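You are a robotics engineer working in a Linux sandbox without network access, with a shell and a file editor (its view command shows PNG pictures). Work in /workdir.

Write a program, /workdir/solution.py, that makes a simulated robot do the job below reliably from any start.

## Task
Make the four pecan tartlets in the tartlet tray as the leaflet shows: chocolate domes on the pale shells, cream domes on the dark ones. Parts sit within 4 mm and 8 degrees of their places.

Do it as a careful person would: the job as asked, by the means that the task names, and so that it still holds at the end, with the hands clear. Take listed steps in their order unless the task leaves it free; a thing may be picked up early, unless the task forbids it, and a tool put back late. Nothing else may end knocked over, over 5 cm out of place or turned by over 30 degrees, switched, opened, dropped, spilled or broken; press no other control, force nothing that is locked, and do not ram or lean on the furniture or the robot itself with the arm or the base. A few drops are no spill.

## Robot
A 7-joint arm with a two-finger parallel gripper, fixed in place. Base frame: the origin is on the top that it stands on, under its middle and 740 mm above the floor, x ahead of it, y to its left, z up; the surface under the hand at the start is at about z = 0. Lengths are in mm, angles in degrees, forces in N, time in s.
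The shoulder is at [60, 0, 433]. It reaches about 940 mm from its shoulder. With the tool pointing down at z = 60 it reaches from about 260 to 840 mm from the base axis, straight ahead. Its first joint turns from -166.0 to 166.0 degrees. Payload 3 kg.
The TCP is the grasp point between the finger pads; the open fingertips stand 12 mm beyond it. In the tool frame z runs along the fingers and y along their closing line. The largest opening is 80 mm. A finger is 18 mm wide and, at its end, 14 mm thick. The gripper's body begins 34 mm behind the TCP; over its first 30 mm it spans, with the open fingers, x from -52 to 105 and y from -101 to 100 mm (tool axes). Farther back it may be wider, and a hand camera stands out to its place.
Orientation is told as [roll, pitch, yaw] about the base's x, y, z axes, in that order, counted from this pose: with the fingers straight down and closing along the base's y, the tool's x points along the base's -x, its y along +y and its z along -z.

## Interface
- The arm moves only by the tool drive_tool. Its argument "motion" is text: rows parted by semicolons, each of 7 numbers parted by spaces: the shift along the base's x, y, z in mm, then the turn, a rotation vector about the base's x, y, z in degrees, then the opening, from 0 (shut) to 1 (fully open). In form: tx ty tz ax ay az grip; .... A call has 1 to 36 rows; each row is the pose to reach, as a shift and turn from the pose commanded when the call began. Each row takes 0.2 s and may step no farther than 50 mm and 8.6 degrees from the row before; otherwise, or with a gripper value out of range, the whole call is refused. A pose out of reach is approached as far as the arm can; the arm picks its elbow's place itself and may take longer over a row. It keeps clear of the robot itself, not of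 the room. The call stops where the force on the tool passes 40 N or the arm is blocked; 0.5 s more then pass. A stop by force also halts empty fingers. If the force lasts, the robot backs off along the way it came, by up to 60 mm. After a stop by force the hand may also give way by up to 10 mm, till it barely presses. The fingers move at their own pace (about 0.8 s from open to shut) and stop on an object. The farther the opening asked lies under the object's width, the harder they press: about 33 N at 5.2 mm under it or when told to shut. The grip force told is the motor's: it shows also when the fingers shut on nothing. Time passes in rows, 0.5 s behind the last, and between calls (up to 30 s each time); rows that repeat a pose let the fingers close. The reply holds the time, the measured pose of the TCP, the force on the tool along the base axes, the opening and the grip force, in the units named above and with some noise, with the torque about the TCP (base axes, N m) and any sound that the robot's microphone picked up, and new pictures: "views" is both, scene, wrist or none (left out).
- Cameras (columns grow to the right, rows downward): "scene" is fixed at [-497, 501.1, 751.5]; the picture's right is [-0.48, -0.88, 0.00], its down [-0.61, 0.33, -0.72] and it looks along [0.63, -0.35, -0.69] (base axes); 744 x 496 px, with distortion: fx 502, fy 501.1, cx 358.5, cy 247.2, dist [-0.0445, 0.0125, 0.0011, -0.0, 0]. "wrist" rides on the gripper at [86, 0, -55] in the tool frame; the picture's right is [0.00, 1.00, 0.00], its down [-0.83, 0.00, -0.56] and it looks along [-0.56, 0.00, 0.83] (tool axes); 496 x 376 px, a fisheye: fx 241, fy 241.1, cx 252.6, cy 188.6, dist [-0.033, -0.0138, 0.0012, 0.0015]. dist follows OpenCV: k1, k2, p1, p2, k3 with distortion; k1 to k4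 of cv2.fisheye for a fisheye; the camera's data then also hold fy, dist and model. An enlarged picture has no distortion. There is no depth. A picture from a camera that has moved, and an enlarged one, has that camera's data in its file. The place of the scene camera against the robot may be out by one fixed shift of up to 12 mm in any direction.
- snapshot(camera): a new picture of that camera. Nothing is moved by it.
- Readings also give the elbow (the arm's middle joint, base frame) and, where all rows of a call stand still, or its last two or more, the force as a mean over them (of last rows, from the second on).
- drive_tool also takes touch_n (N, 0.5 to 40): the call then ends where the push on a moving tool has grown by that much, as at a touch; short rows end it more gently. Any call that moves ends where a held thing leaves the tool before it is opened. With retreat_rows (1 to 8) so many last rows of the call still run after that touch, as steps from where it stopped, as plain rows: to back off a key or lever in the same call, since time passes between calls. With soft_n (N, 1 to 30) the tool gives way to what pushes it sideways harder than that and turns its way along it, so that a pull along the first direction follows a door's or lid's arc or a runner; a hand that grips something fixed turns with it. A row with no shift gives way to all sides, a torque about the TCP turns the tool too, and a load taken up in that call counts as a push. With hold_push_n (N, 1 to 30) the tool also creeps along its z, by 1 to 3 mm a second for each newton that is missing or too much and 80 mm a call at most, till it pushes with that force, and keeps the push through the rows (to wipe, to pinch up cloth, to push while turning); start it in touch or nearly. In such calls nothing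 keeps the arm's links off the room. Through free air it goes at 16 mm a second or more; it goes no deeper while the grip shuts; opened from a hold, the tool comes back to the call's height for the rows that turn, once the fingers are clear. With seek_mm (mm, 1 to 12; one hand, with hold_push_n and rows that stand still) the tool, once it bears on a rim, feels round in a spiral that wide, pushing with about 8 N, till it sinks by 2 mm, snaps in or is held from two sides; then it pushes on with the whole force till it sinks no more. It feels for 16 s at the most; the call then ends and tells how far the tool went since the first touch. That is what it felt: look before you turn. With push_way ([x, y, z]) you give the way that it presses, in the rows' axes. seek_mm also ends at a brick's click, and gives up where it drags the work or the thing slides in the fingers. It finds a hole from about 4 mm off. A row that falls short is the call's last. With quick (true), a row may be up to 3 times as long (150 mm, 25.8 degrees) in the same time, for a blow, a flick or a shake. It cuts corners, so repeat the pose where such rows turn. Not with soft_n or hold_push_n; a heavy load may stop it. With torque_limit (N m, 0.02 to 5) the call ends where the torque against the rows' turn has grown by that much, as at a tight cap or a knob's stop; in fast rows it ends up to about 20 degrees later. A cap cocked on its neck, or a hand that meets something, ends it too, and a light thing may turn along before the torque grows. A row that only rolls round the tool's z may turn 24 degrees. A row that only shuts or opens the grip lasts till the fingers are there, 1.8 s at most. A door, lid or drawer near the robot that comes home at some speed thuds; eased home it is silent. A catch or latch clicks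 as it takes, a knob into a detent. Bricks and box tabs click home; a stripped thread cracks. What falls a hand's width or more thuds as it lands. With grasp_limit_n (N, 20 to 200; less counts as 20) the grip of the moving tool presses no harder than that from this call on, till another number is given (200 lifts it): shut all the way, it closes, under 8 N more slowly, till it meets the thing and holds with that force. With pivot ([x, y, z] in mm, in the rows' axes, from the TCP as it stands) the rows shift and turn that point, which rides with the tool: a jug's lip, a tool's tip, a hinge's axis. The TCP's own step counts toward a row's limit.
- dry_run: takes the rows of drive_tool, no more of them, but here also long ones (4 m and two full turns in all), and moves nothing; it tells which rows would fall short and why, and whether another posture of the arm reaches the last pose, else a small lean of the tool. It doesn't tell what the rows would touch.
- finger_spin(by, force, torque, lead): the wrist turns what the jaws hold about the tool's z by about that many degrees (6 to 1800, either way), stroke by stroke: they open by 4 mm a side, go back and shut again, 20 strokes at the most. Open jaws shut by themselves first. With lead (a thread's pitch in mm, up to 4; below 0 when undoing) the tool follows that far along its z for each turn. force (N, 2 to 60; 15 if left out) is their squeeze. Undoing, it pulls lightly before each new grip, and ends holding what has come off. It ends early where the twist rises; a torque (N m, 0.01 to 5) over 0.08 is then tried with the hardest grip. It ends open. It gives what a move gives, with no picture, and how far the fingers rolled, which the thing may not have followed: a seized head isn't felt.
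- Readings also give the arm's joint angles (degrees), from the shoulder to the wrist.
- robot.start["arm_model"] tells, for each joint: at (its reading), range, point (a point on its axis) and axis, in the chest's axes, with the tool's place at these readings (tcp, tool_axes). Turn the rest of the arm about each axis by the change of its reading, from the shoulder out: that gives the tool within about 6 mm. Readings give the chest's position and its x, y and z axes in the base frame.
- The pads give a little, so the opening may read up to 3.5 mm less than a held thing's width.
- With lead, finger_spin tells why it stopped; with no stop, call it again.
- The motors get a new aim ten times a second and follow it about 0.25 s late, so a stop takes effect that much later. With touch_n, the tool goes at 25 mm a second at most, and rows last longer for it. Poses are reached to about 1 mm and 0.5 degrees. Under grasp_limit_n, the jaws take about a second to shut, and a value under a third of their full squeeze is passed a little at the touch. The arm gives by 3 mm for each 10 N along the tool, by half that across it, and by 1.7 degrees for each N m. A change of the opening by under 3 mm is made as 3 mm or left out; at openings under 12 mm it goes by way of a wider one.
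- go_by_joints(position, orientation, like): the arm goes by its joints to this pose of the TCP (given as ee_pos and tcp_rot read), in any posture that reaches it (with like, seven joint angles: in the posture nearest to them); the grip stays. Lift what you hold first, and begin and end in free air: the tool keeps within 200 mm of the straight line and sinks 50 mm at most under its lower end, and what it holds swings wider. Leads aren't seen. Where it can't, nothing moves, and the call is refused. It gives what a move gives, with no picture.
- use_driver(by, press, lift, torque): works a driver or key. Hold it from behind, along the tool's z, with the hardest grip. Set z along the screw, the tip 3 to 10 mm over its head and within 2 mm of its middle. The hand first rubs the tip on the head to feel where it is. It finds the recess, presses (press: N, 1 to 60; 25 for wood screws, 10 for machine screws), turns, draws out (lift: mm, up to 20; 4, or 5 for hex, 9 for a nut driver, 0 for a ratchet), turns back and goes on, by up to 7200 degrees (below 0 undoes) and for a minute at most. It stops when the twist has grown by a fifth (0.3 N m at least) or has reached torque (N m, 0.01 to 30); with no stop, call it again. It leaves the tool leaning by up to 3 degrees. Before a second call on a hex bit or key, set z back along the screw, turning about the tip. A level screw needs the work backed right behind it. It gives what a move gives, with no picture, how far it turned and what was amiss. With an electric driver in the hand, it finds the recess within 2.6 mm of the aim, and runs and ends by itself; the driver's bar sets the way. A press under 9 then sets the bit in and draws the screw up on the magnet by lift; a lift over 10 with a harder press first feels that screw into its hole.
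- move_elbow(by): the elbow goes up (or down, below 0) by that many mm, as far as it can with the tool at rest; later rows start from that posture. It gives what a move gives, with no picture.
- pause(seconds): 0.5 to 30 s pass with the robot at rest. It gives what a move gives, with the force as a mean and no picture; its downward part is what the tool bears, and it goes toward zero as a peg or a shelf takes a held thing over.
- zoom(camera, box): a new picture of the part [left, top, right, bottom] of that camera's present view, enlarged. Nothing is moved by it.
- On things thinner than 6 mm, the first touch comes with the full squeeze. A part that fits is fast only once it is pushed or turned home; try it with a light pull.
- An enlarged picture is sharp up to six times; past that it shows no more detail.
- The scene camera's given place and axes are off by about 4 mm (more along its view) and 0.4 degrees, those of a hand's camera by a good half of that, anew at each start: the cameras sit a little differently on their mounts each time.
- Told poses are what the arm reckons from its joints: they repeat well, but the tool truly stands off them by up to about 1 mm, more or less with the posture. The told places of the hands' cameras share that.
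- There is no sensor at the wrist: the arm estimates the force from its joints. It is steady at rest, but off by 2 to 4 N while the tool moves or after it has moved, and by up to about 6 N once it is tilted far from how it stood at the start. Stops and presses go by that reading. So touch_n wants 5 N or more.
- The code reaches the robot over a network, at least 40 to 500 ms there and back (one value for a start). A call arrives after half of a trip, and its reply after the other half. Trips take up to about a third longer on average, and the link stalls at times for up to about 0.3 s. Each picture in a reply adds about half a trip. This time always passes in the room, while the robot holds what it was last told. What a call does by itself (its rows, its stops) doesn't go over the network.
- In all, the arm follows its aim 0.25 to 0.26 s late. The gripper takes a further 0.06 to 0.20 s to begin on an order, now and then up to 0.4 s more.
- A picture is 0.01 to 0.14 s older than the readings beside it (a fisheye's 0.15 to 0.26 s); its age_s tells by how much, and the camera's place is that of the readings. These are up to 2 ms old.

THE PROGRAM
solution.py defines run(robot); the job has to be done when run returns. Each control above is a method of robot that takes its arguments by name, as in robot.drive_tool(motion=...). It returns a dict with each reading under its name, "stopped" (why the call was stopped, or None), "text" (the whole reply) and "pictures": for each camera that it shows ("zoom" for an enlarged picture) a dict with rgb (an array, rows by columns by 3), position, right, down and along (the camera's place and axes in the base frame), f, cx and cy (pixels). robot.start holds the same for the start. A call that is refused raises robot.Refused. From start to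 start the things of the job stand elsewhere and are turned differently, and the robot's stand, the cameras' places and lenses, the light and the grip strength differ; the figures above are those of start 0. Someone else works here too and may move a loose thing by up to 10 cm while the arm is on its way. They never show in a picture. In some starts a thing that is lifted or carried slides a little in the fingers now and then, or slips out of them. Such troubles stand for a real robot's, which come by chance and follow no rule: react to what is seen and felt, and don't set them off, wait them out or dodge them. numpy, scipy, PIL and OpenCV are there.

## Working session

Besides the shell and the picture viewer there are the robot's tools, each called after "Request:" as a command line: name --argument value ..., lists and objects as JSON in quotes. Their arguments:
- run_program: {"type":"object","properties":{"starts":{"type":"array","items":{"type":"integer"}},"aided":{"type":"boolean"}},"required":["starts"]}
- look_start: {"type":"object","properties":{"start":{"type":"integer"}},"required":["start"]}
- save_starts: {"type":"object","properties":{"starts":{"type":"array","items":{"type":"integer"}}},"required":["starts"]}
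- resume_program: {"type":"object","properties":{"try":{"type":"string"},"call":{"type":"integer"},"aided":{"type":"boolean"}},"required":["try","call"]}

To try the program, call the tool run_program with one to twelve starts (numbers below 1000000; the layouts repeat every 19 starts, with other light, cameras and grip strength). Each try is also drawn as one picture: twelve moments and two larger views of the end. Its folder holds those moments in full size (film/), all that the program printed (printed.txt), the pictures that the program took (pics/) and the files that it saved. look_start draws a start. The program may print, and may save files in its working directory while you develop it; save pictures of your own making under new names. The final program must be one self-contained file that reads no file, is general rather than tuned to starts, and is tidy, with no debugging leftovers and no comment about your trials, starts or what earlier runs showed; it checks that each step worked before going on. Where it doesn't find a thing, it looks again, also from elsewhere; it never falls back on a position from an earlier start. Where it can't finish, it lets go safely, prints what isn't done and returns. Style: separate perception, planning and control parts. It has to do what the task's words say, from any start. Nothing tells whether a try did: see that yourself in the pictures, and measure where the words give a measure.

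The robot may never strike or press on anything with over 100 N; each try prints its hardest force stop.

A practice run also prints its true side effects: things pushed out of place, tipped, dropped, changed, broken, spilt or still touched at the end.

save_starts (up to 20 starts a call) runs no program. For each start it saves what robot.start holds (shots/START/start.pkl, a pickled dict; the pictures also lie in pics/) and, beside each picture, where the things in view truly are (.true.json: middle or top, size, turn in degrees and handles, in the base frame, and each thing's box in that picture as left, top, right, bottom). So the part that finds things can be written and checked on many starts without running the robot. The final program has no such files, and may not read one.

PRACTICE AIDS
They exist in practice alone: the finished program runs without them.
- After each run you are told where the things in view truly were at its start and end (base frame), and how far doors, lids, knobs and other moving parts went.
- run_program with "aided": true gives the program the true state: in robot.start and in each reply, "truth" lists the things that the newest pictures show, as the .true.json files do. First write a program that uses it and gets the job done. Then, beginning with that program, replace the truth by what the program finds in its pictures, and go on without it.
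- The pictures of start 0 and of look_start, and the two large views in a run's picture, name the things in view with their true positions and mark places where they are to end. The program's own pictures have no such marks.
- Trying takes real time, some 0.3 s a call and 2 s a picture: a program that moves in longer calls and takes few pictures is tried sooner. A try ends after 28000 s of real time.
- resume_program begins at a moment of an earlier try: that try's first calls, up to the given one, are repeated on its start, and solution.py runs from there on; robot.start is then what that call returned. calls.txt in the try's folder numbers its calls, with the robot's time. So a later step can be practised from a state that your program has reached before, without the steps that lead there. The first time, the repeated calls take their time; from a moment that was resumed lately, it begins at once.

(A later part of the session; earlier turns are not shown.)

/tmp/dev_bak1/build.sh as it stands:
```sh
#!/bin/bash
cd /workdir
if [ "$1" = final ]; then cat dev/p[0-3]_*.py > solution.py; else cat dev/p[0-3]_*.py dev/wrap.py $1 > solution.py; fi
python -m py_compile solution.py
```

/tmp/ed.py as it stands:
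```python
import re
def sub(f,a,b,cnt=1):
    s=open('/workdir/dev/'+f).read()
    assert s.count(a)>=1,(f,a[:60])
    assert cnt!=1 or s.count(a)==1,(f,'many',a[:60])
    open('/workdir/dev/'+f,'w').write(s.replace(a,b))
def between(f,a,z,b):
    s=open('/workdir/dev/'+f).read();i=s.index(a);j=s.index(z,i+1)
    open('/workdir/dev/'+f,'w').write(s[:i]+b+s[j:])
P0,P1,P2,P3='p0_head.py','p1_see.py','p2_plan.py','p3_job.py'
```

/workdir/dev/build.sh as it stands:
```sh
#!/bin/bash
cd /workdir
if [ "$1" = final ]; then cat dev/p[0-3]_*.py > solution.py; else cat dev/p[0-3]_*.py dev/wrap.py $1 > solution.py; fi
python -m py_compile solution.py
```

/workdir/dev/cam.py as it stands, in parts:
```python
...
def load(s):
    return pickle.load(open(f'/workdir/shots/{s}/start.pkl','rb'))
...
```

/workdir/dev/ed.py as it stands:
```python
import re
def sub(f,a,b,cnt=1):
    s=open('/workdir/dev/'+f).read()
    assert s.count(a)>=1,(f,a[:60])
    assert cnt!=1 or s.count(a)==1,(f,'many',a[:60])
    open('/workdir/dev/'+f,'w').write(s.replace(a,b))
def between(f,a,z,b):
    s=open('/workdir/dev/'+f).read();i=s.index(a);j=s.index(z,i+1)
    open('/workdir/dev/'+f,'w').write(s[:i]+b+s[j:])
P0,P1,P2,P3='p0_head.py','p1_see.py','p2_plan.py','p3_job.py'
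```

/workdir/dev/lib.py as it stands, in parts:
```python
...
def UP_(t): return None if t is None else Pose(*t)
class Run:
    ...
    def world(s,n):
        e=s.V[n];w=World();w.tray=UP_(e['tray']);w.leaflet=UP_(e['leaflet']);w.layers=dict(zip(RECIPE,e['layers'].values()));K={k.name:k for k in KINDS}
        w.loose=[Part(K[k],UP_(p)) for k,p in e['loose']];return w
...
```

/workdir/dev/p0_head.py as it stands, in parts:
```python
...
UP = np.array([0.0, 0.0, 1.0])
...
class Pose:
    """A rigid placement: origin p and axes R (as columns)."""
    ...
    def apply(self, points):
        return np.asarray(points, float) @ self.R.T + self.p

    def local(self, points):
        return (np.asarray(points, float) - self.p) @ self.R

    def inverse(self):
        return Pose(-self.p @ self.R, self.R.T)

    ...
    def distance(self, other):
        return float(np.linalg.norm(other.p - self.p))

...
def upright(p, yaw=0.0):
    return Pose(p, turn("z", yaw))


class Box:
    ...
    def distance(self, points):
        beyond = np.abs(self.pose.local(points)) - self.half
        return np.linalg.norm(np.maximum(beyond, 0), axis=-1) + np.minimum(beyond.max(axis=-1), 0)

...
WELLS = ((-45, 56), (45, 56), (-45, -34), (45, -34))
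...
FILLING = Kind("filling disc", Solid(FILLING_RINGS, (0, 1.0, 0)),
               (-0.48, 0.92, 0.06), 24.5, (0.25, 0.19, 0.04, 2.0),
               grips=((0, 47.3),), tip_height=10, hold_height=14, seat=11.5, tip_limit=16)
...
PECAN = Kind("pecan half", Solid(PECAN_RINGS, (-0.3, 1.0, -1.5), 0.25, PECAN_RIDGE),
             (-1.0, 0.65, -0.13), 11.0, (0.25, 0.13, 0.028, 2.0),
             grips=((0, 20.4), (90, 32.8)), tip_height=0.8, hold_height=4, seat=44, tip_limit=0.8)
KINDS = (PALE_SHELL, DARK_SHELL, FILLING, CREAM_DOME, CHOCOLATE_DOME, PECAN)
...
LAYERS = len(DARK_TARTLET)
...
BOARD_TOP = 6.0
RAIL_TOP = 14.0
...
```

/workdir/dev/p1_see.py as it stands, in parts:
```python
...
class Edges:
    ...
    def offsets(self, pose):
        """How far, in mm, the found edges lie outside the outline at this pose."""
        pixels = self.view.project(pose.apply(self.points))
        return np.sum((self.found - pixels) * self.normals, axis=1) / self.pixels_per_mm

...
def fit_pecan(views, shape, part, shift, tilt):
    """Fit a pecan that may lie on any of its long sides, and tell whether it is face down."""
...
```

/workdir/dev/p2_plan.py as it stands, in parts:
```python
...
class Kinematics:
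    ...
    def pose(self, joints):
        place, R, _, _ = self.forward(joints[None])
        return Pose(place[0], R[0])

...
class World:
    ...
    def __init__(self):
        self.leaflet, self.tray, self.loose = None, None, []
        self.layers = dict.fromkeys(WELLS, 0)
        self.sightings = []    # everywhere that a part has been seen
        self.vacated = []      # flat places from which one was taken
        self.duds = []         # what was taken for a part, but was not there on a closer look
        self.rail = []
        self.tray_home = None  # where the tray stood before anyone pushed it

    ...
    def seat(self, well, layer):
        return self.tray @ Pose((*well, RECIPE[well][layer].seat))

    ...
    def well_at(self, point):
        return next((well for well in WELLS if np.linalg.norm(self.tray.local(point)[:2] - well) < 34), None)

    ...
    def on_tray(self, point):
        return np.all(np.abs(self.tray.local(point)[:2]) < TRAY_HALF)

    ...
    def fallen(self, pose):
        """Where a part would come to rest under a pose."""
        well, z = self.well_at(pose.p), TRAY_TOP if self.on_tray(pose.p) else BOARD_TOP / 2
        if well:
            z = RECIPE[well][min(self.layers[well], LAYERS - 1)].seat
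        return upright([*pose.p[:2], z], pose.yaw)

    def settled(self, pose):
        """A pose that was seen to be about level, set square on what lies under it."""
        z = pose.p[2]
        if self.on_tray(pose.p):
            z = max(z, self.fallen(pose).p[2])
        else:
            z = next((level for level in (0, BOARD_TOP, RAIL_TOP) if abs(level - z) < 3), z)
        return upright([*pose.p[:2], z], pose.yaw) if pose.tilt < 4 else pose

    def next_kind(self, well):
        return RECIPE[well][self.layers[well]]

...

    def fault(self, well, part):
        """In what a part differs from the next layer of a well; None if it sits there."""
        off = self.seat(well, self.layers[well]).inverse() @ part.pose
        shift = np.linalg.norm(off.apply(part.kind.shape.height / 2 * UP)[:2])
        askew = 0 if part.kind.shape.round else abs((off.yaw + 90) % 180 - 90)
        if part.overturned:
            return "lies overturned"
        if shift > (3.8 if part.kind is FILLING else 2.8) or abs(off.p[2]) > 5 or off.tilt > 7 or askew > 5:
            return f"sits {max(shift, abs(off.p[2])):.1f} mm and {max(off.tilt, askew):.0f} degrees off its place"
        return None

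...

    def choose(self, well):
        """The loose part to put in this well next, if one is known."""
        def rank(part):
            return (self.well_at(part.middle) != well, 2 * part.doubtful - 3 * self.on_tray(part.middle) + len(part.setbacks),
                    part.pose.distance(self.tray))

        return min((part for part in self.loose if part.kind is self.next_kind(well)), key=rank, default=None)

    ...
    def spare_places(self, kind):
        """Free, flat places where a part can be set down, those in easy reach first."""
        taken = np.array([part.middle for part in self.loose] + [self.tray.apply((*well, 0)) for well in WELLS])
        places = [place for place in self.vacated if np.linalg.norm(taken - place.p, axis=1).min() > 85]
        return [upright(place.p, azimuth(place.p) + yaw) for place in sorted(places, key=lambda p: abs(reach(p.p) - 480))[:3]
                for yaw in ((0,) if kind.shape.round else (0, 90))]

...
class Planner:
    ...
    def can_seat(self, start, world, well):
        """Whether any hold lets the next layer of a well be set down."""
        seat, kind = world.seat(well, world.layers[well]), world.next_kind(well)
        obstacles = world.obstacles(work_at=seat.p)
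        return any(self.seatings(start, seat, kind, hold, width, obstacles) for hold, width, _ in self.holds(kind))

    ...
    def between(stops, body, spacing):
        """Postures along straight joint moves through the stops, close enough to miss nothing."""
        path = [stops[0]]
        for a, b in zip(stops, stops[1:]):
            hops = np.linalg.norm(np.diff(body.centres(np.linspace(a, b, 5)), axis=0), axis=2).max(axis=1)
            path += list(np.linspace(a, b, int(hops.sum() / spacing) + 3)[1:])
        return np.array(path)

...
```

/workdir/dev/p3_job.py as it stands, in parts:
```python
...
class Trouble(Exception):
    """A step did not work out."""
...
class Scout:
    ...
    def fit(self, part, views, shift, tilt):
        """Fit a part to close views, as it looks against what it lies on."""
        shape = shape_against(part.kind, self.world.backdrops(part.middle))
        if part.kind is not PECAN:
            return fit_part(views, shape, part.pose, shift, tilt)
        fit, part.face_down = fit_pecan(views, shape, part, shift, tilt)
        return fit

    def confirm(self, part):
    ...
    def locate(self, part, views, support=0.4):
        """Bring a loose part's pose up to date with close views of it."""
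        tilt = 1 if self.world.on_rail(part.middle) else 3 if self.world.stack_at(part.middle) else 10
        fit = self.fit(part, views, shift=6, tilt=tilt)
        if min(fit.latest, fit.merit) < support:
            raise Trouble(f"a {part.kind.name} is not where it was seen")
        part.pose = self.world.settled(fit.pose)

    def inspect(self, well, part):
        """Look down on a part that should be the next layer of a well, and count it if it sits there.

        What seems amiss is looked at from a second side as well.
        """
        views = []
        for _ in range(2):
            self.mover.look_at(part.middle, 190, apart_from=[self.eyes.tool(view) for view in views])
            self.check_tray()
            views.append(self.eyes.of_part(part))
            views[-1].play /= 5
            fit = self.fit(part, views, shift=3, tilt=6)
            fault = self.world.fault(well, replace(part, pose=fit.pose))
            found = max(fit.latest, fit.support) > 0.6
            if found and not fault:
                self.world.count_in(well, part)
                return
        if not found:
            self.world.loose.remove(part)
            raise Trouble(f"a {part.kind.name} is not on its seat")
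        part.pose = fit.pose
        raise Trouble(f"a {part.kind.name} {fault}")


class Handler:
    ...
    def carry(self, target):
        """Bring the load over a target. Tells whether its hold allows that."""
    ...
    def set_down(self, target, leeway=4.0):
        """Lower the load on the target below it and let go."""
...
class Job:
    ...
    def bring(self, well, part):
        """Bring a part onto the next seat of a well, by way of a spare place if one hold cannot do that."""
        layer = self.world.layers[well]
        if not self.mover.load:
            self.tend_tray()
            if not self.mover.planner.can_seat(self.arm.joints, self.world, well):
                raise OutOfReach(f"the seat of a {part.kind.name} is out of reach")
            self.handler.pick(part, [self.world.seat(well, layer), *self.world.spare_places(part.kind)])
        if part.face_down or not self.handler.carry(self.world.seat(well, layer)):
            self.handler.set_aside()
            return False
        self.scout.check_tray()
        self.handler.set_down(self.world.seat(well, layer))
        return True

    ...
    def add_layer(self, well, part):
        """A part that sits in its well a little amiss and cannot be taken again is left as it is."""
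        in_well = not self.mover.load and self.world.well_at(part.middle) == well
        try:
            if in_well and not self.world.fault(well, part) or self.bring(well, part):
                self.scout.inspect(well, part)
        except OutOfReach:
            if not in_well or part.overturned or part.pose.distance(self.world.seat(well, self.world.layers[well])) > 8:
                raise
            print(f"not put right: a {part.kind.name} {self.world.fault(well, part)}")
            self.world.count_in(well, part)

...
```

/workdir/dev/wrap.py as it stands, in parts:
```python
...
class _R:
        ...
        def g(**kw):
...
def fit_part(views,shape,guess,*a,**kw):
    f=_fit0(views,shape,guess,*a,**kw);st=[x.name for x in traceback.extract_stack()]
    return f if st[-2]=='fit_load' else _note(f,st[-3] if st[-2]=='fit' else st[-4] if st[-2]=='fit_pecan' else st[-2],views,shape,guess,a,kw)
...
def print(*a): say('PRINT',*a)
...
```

```bash
cd /workdir/dev; cat > t_err3.py <<'EOF'
from lib import *
rows=[]
for d in sorted(sum([glob.glob('/workdir/runs/%s*/log.pkl'%a) for a in sys.argv[1:]],[])):
    log=pickle.load(open(d,'rb'));V={e['n']:e for e in log if e['t']=='view'};Fs=[e for e in log if e['t']=='fit']
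    for f in Fs:
        if f['who']!='watch_load' or not f['truth'] or f['support']<.5: continue
        v=V[f['views'][-1]];k={k.name:k for k in KINDS}[f['kind'][0]];m=k.shape.height/2*UP;R=v['tool'][1];t=np.array(f['truth']['centre'])
        rows.append((k.name,'pick' in v['stack'],d.split('/')[-2],v['n'],(UP_(f['guess']).apply(m)-t)@R,(UP_(f['pose']).apply(m)-t)@R,'%.2f'%f['support'],'%.0f %.0f %s'%(UP_(f['guess']).tilt,UP_(f['pose']).tilt,f['truth'].get('tilt'))))
for k in KINDS:
  for first in(True,False):
    r=[x for x in rows if x[0]==k.name and x[1]==first]
    print('%-15s'%k.name,int(first),len(r),*[str(g(np.array([x[i] for x in r]),axis=0).round(2).tolist()) for i in(4,5) for g in(np.median,np.std)])
for x in sorted(rows,key=lambda x:-np.linalg.norm(x[5]))[:24]: print(*x)
EOF
python t_err3.py 029 031 041
```

```text
pale shell      1 44 [0.66, -0.0, -0.06] [0.77, 0.52, 0.55] [0.33, 0.11, -0.59] [0.69, 0.5, 0.52]
pale shell      0 44 [0.2, 0.25, -0.64] [0.6, 0.52, 0.5] [0.5, 0.39, -1.01] [0.61, 0.49, 0.56]
dark shell      1 46 [0.72, 0.0, -0.24] [0.84, 0.58, 0.57] [0.33, 0.1, -0.68] [0.65, 0.52, 0.51]
dark shell      0 47 [0.18, 0.12, -0.79] [0.67, 0.51, 0.53] [0.37, 0.23, -1.03] [0.65, 0.46, 0.51]
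filling disc    1 92 [-0.05, -0.07, -0.14] [0.84, 0.64, 0.63] [-0.9, 0.23, -0.43] [0.68, 0.63, 0.4]
filling disc    0 88 [-0.96, 0.14, -0.51] [0.7, 0.72, 0.49] [-0.92, 0.22, -0.5] [0.71, 0.73, 0.53]
cream dome      1 44 [0.11, 0.2, -0.01] [0.57, 0.6, 0.39] [-0.5, 0.43, -0.05] [0.62, 0.57, 0.57]
cream dome      0 61 [-0.56, 0.4, -0.06] [0.64, 0.56, 0.53] [-0.72, 0.45, 0.03] [0.58, 0.55, 0.48]
chocolate dome  1 47 [-0.36, 0.02, -0.07] [0.78, 0.64, 0.9] [-0.05, 0.27, -0.11] [0.95, 0.66, 0.69]
chocolate dome  0 50 [-0.23, 0.24, -0.26] [0.82, 0.55, 0.6] [-0.4, 0.3, -0.27] [1.0, 0.53, 0.61]
pecan half      1 79 [0.08, 0.03, -0.36] [0.74, 0.59, 0.49] [-0.14, 0.12, -0.62] [0.77, 0.56, 0.56]
pecan half      0 53 [-0.1, 0.24, -0.49] [0.99, 0.54, 1.25] [-0.07, 0.34, -0.51] [0.93, 0.57, 1.07]
pecan half False 029_start12 565 [-1.6 -0.  -5.6] [-0.4 -0.1 -5.4] 0.88 0 15 4
pecan half True 031_start5 565 [-0.1  0.8 -0. ] [ 3.9  0.7 -3.5] 0.89 0 4 0
cream dome True 031_start20 340 [0.  0.6 0. ] [-3.2  0.7  2.3] 0.91 10 15 11
chocolate dome False 031_start16 395 [-3.1  0.8  1.2] [-3.6  0.9  1.5] 0.85 6 7 10
filling disc False 029_start11 251 [-3.7  0.5  0.9] [-3.7  0.4  1.1] 0.76 2 1 0
chocolate dome False 041_start22 448 [ 0.3  0.5 -0.5] [-3.5  0.6  0.9] 0.96 6 3 7
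filling disc True 029_start11 247 [0.5 0.1 0.1] [-3.5 -0.1  0.7] 0.91 0 2 0
chocolate dome True 031_start16 390 [-0.8 -0.3  0.6] [-3.3  0.2  0.8] 0.91 14 7 11
filling disc False 041_start28 206 [-1.5  2.8 -0.6] [-1.4  2.9 -0.7] 0.92 0 1 0
filling disc False 041_start28 277 [-1.3  2.7 -0.7] [-1.3  2.9 -0.6] 0.87 1 0 1
cream dome False 031_start20 344 [-2.8 -0.7  2.2] [-2.3 -0.6  2.1] 0.80 5 4 2
pecan half False 029_start18 567 [-2.9  1.  -0.4] [-2.9  1.1 -0.4] 1.00 1 1 0
pecan half False 031_start16 663 [1.6 0.9 0.5] [1.  2.3 1.6] 0.73 3 15 0
filling disc False 031_start17 243 [-0.6  0.  -0.6] [-2.4  0.2  1.8] 0.99 1 2 1
pecan half False 031_start17 538 [-1.9 -0.8  1.6] [-2.2 -0.8  1.6] 0.99 30 28 5
filling disc True 041_start28 202 [-1.3 -0.2 -0. ] [-2.7 -0.1 -0.7] 0.99 0 1 0
dark shell False 031_start20 64 [ 0.3 -0.  -2.9] [ 1.3 -0.  -2.4] 0.95 2 0 2
pecan half True 041_start28 470 [ 0.7  2.3 -0.2] [-0.1  2.4 -1.2] 1.00 0 0 0
filling disc False 029_start18 216 [-2.1 -1.7 -0.7] [-1.9 -1.7 -0.8] 0.96 1 0 1
filling disc False 031_start14 299 [-2.1 -0.4 -0.5] [-2.6 -0.4 -0.2] 0.89 2 2 0
filling disc True 041_start28 271 [-1.1 -0.1 -1.5] [-2.3  0.  -1.3] 0.99 10 11 10
filling disc False 041_start28 311 [-2.6  0.8 -0.5] [-2.3  0.9 -0.7] 0.95 0 0 0
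pecan half False 031_start17 535 [ 0.5 -1.  -1.2] [-1.7 -1.   1.6] 1.00 1 35 0
chocolate dome False 041_start23 387 [-1.6  0.2  1.4] [-2.   0.3  1.6] 0.89 4 5 8
```

```bash
cd /workdir/dev; cat > t_force.py <<'EOF'
from lib import *
for d in sorted(sum([glob.glob('/workdir/runs/%s*/log.pkl'%a) for a in sys.argv[1:]],[])):
    log=pickle.load(open(d,'rb'));C=[e for e in log if e['t']=='call' and 'grip_force' in e['r']]
    F=np.array([e['r']['grip_force'] for e in C]);W=np.array([np.linalg.norm(e['r']['wrist_force']) for e in C])
    top=[(C[i]['n'],C[i]['r']['gripper_width'],F[i]) for i in np.argsort(-F)[:1]]
    print(d.split('/')[-2],'grip max',*top,'wrist max %.1f at %d'%(W.max(),C[W.argmax()]['n']),'touches',[e['n'] for e in C if e['r']['stopped'] and 'left' not in e['r']['stopped']])
EOF
python t_force.py 031 041; grep -h GRIP ../runs/041_*/log.txt | awk '{print NF-3}' | sort | uniq -c
```

```text
031_start14 grip max (90, 55.6, np.float64(3.6)) wrist max 6.3 at 572 touches []
031_start16 grip max (669, 19.2, np.float64(4.2)) wrist max 4.3 at 137 touches []
031_start17 grip max (722, 19.1, np.float64(5.7)) wrist max 4.2 at 24 touches []
031_start20 grip max (482, 31.1, np.float64(4.7)) wrist max 3.5 at 162 touches []
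031_start5 grip max (535, 31.3, np.float64(3.9)) wrist max 4.4 at 109 touches []
031_start7 grip max (365, 41.2, np.float64(3.7)) wrist max 3.9 at 406 touches []
041_start21 grip max (577, 19.1, np.float64(5.7)) wrist max 5.3 at 582 touches []
041_start22 grip max (638, 19.4, np.float64(4.0)) wrist max 4.0 at 509 touches []
041_start23 grip max (105, 55.7, np.float64(4.1)) wrist max 7.4 at 445 touches []
041_start24 grip max (368, 41.5, np.float64(4.0)) wrist max 4.9 at 160 touches []
041_start25 grip max (565, 31.3, np.float64(3.7)) wrist max 5.0 at 337 touches []
041_start26 grip max (700, 19.2, np.float64(3.8)) wrist max 5.0 at 476 touches []
041_start27 grip max (604, 19.1, np.float64(4.4)) wrist max 3.8 at 392 touches []
041_start28 grip max (403, 41.8, np.float64(4.4)) wrist max 5.5 at 463 touches []
     75 1
     57 2
      2 3
```

```bash
cd /workdir/dev; cat > /tmp/e.py <<'EOF'
import sys; sys.path.insert(0,'/workdir/dev')
from ed import *
sub(P2,"        self.layers = dict.fromkeys(WELLS, 0)\n        self.sightings","        self.layers = dict.fromkeys(WELLS, 0)\n        self.offsets = {}      # by well and layer: how far a part was seen to sit off its seat\n        self.sightings")
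between(P2,"    def fault(self, well, part):","    def choose(self",'''    def offset_under(self, well):
        return self.offsets.get((well, self.layers[well] - 1), np.zeros(3))

    def aim(self, well):
        """Where to set the next layer of a well: midway between its seat and the middle of the layer under it."""
        return self.seat(well, self.layers[well]) @ Pose(self.offset_under(well) / 2)

    def offset(self, well, part):
        return self.seat(well, self.layers[well]).local(part.middle) * [1, 1, 0]

    def fault(self, well, part):
        """In what a part differs from the next layer of a well; None if it sits there."""
        off, offset = self.seat(well, self.layers[well]).inverse() @ part.pose, self.offset(well, part)
        shift = max(np.linalg.norm(offset), np.linalg.norm(offset - self.offset_under(well)))
        askew = 0 if part.kind.shape.round else abs((off.yaw + 90) % 180 - 90)
        if part.overturned:
            return "lies overturned"
        if shift > (3.8 if part.kind is FILLING else 2.9) or abs(off.p[2]) > 5 or off.tilt > 7 or askew > 5:
            return f"sits {max(shift, abs(off.p[2])):.1f} mm and {max(off.tilt, askew):.0f} degrees off its place"
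        return None

    def count_in(self, well, part):
        self.loose.remove(part)
        self.offsets[well, self.layers[well]] = self.offset(well, part)
        self.layers[well] += 1

''')
sub(P3,'''            fault = self.world.fault(well, replace(part, pose=fit.pose))
            found = max(fit.latest, fit.support) > 0.6
            if found and not fault:
                self.world.count_in(well, part)
                return
        if not found:
            self.world.loose.remove(part)
            raise Trouble(f"a {part.kind.name} is not on its seat")
        part.pose = fit.pose
        raise Trouble(f"a {part.kind.name} {fault}")
''','''            found = max(fit.latest, fit.support) > 0.6
            if found and not self.world.fault(well, replace(part, pose=fit.pose)):
                break
        part.pose = fit.pose
        if not found:
            self.world.loose.remove(part)
            raise Trouble(f"a {part.kind.name} is not on its seat")
        if fault := self.world.fault(well, part):
            raise Trouble(f"a {part.kind.name} {fault}")
        self.world.count_in(well, part)
''')
sub(P3,'''        layer = self.world.layers[well]
        if not self.mover.load:''','''        if not self.mover.load:''')
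sub(P3,"[self.world.seat(well, layer), *self.world.spare_places(part.kind)]","[self.world.aim(well), *self.world.spare_places(part.kind)]")
sub(P3,"self.handler.carry(self.world.seat(well, layer))","self.handler.carry(self.world.aim(well))")
sub(P3,"self.handler.set_down(self.world.seat(well, layer))","self.handler.set_down(self.world.aim(well))")
sub(P3,"part.pose.distance(self.world.seat(well, self.world.layers[well])) > 8","part.pose.distance(self.world.aim(well)) > 8")
sub(P2,"        seat, kind = world.seat(well, world.layers[well]), world.next_kind(well)","        seat, kind = world.aim(well), world.next_kind(well)")
EOF
python /tmp/e.py; ./build.sh; sed -n 286,297p p2_plan.py >/dev/null; grep -n "def revise" -A24 p2_plan.py
```

```text
308:    def revise(self, found, views, centre, half):
309-        """Take over what the views show of a square of the table; the stacks in the tray are watched apart."""
310-        def failures(part):
311-            return sum(dud.kind is part.kind and dud.pose.distance(part.pose) < 25 for dud in self.duds)
312-
313-        found = [replace(part, doubtful=part.doubtful or failures(part) > 0) for part in found
314-                 if not self.stack_at(part.middle) and failures(part) + part.doubtful < 3]
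315-        for known in list(self.loose):
316-            twin = next((p for p in found if p.kind is known.kind and p.pose.distance(known.pose) < 28), None)
317-            in_sight = (np.abs(known.middle - centre)[:2].max() < half - 65 and not self.on_tray(known.middle)
318-                        and any(view.sees(known.middle + 42 * circle(8)).all() for view in views))
319-            if twin:
320-                found.remove(twin)
321-                known.pose = known.pose.shifted((twin.middle - known.middle) * [1, 1, 0])
322-                known.doubtful = twin.doubtful
323-            elif in_sight:
324-                self.loose.remove(known)
325-        for part in found:
326-            if self.on_tray(part.middle):
327-                part.pose = self.fallen(part.pose)
328-        self.loose += found
329-        self.sightings += [part.middle for part in found if not part.doubtful]
330-
331-    def blocks(self):
332-        """The tall things. Behind the leaflet and the parts the room is not known, so that is barred as well."""
```

```bash
cd /workdir/dev; cat > /tmp/e.py <<'EOF'
import sys; sys.path.insert(0,'/workdir/dev')
from ed import *
between(P2,"    def settled(self, pose):","    def next_kind(",'''    def settled(self, part):
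        """The pose of a part, set square on what is under it if it seems level or is centred on a tartlet's flat top."""
        level, well = upright(part.middle - part.kind.shape.height / 2 * UP, part.pose.yaw), self.well_at(part.middle)
        if well and 1 < self.layers[well] < LAYERS and part.pose.tilt < 20 and level.distance(self.aim(well)) < 6:
            return self.fallen(level)
        z = level.p[2]
        if self.on_tray(level.p):
            z = max(z, self.fallen(level).p[2])
        else:
            z = next((top for top in (0, BOARD_TOP, RAIL_TOP) if abs(top - z) < 3), z)
        return upright([*level.p[:2], z], level.yaw) if part.pose.tilt < 4 else part.pose

''')
sub(P3,'''        if part.kind is not PECAN:
            return fit_part(views, shape, part.pose, shift, tilt)
        fit, part.face_down = fit_pecan(views, shape, part, shift, tilt)
        return fit
''','''        if part.kind is PECAN:
            fit, part.face_down = fit_pecan(views, shape, part, shift, tilt)
        else:
            fit = fit_part(views, shape, part.pose, shift, tilt)
        return replace(fit, pose=self.world.settled(replace(part, pose=fit.pose)))
''')
sub(P3,"        part.pose = self.world.settled(fit.pose)\n","        part.pose = fit.pose\n")
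EOF
python /tmp/e.py; ./build.sh
```

```text
(no output)
```

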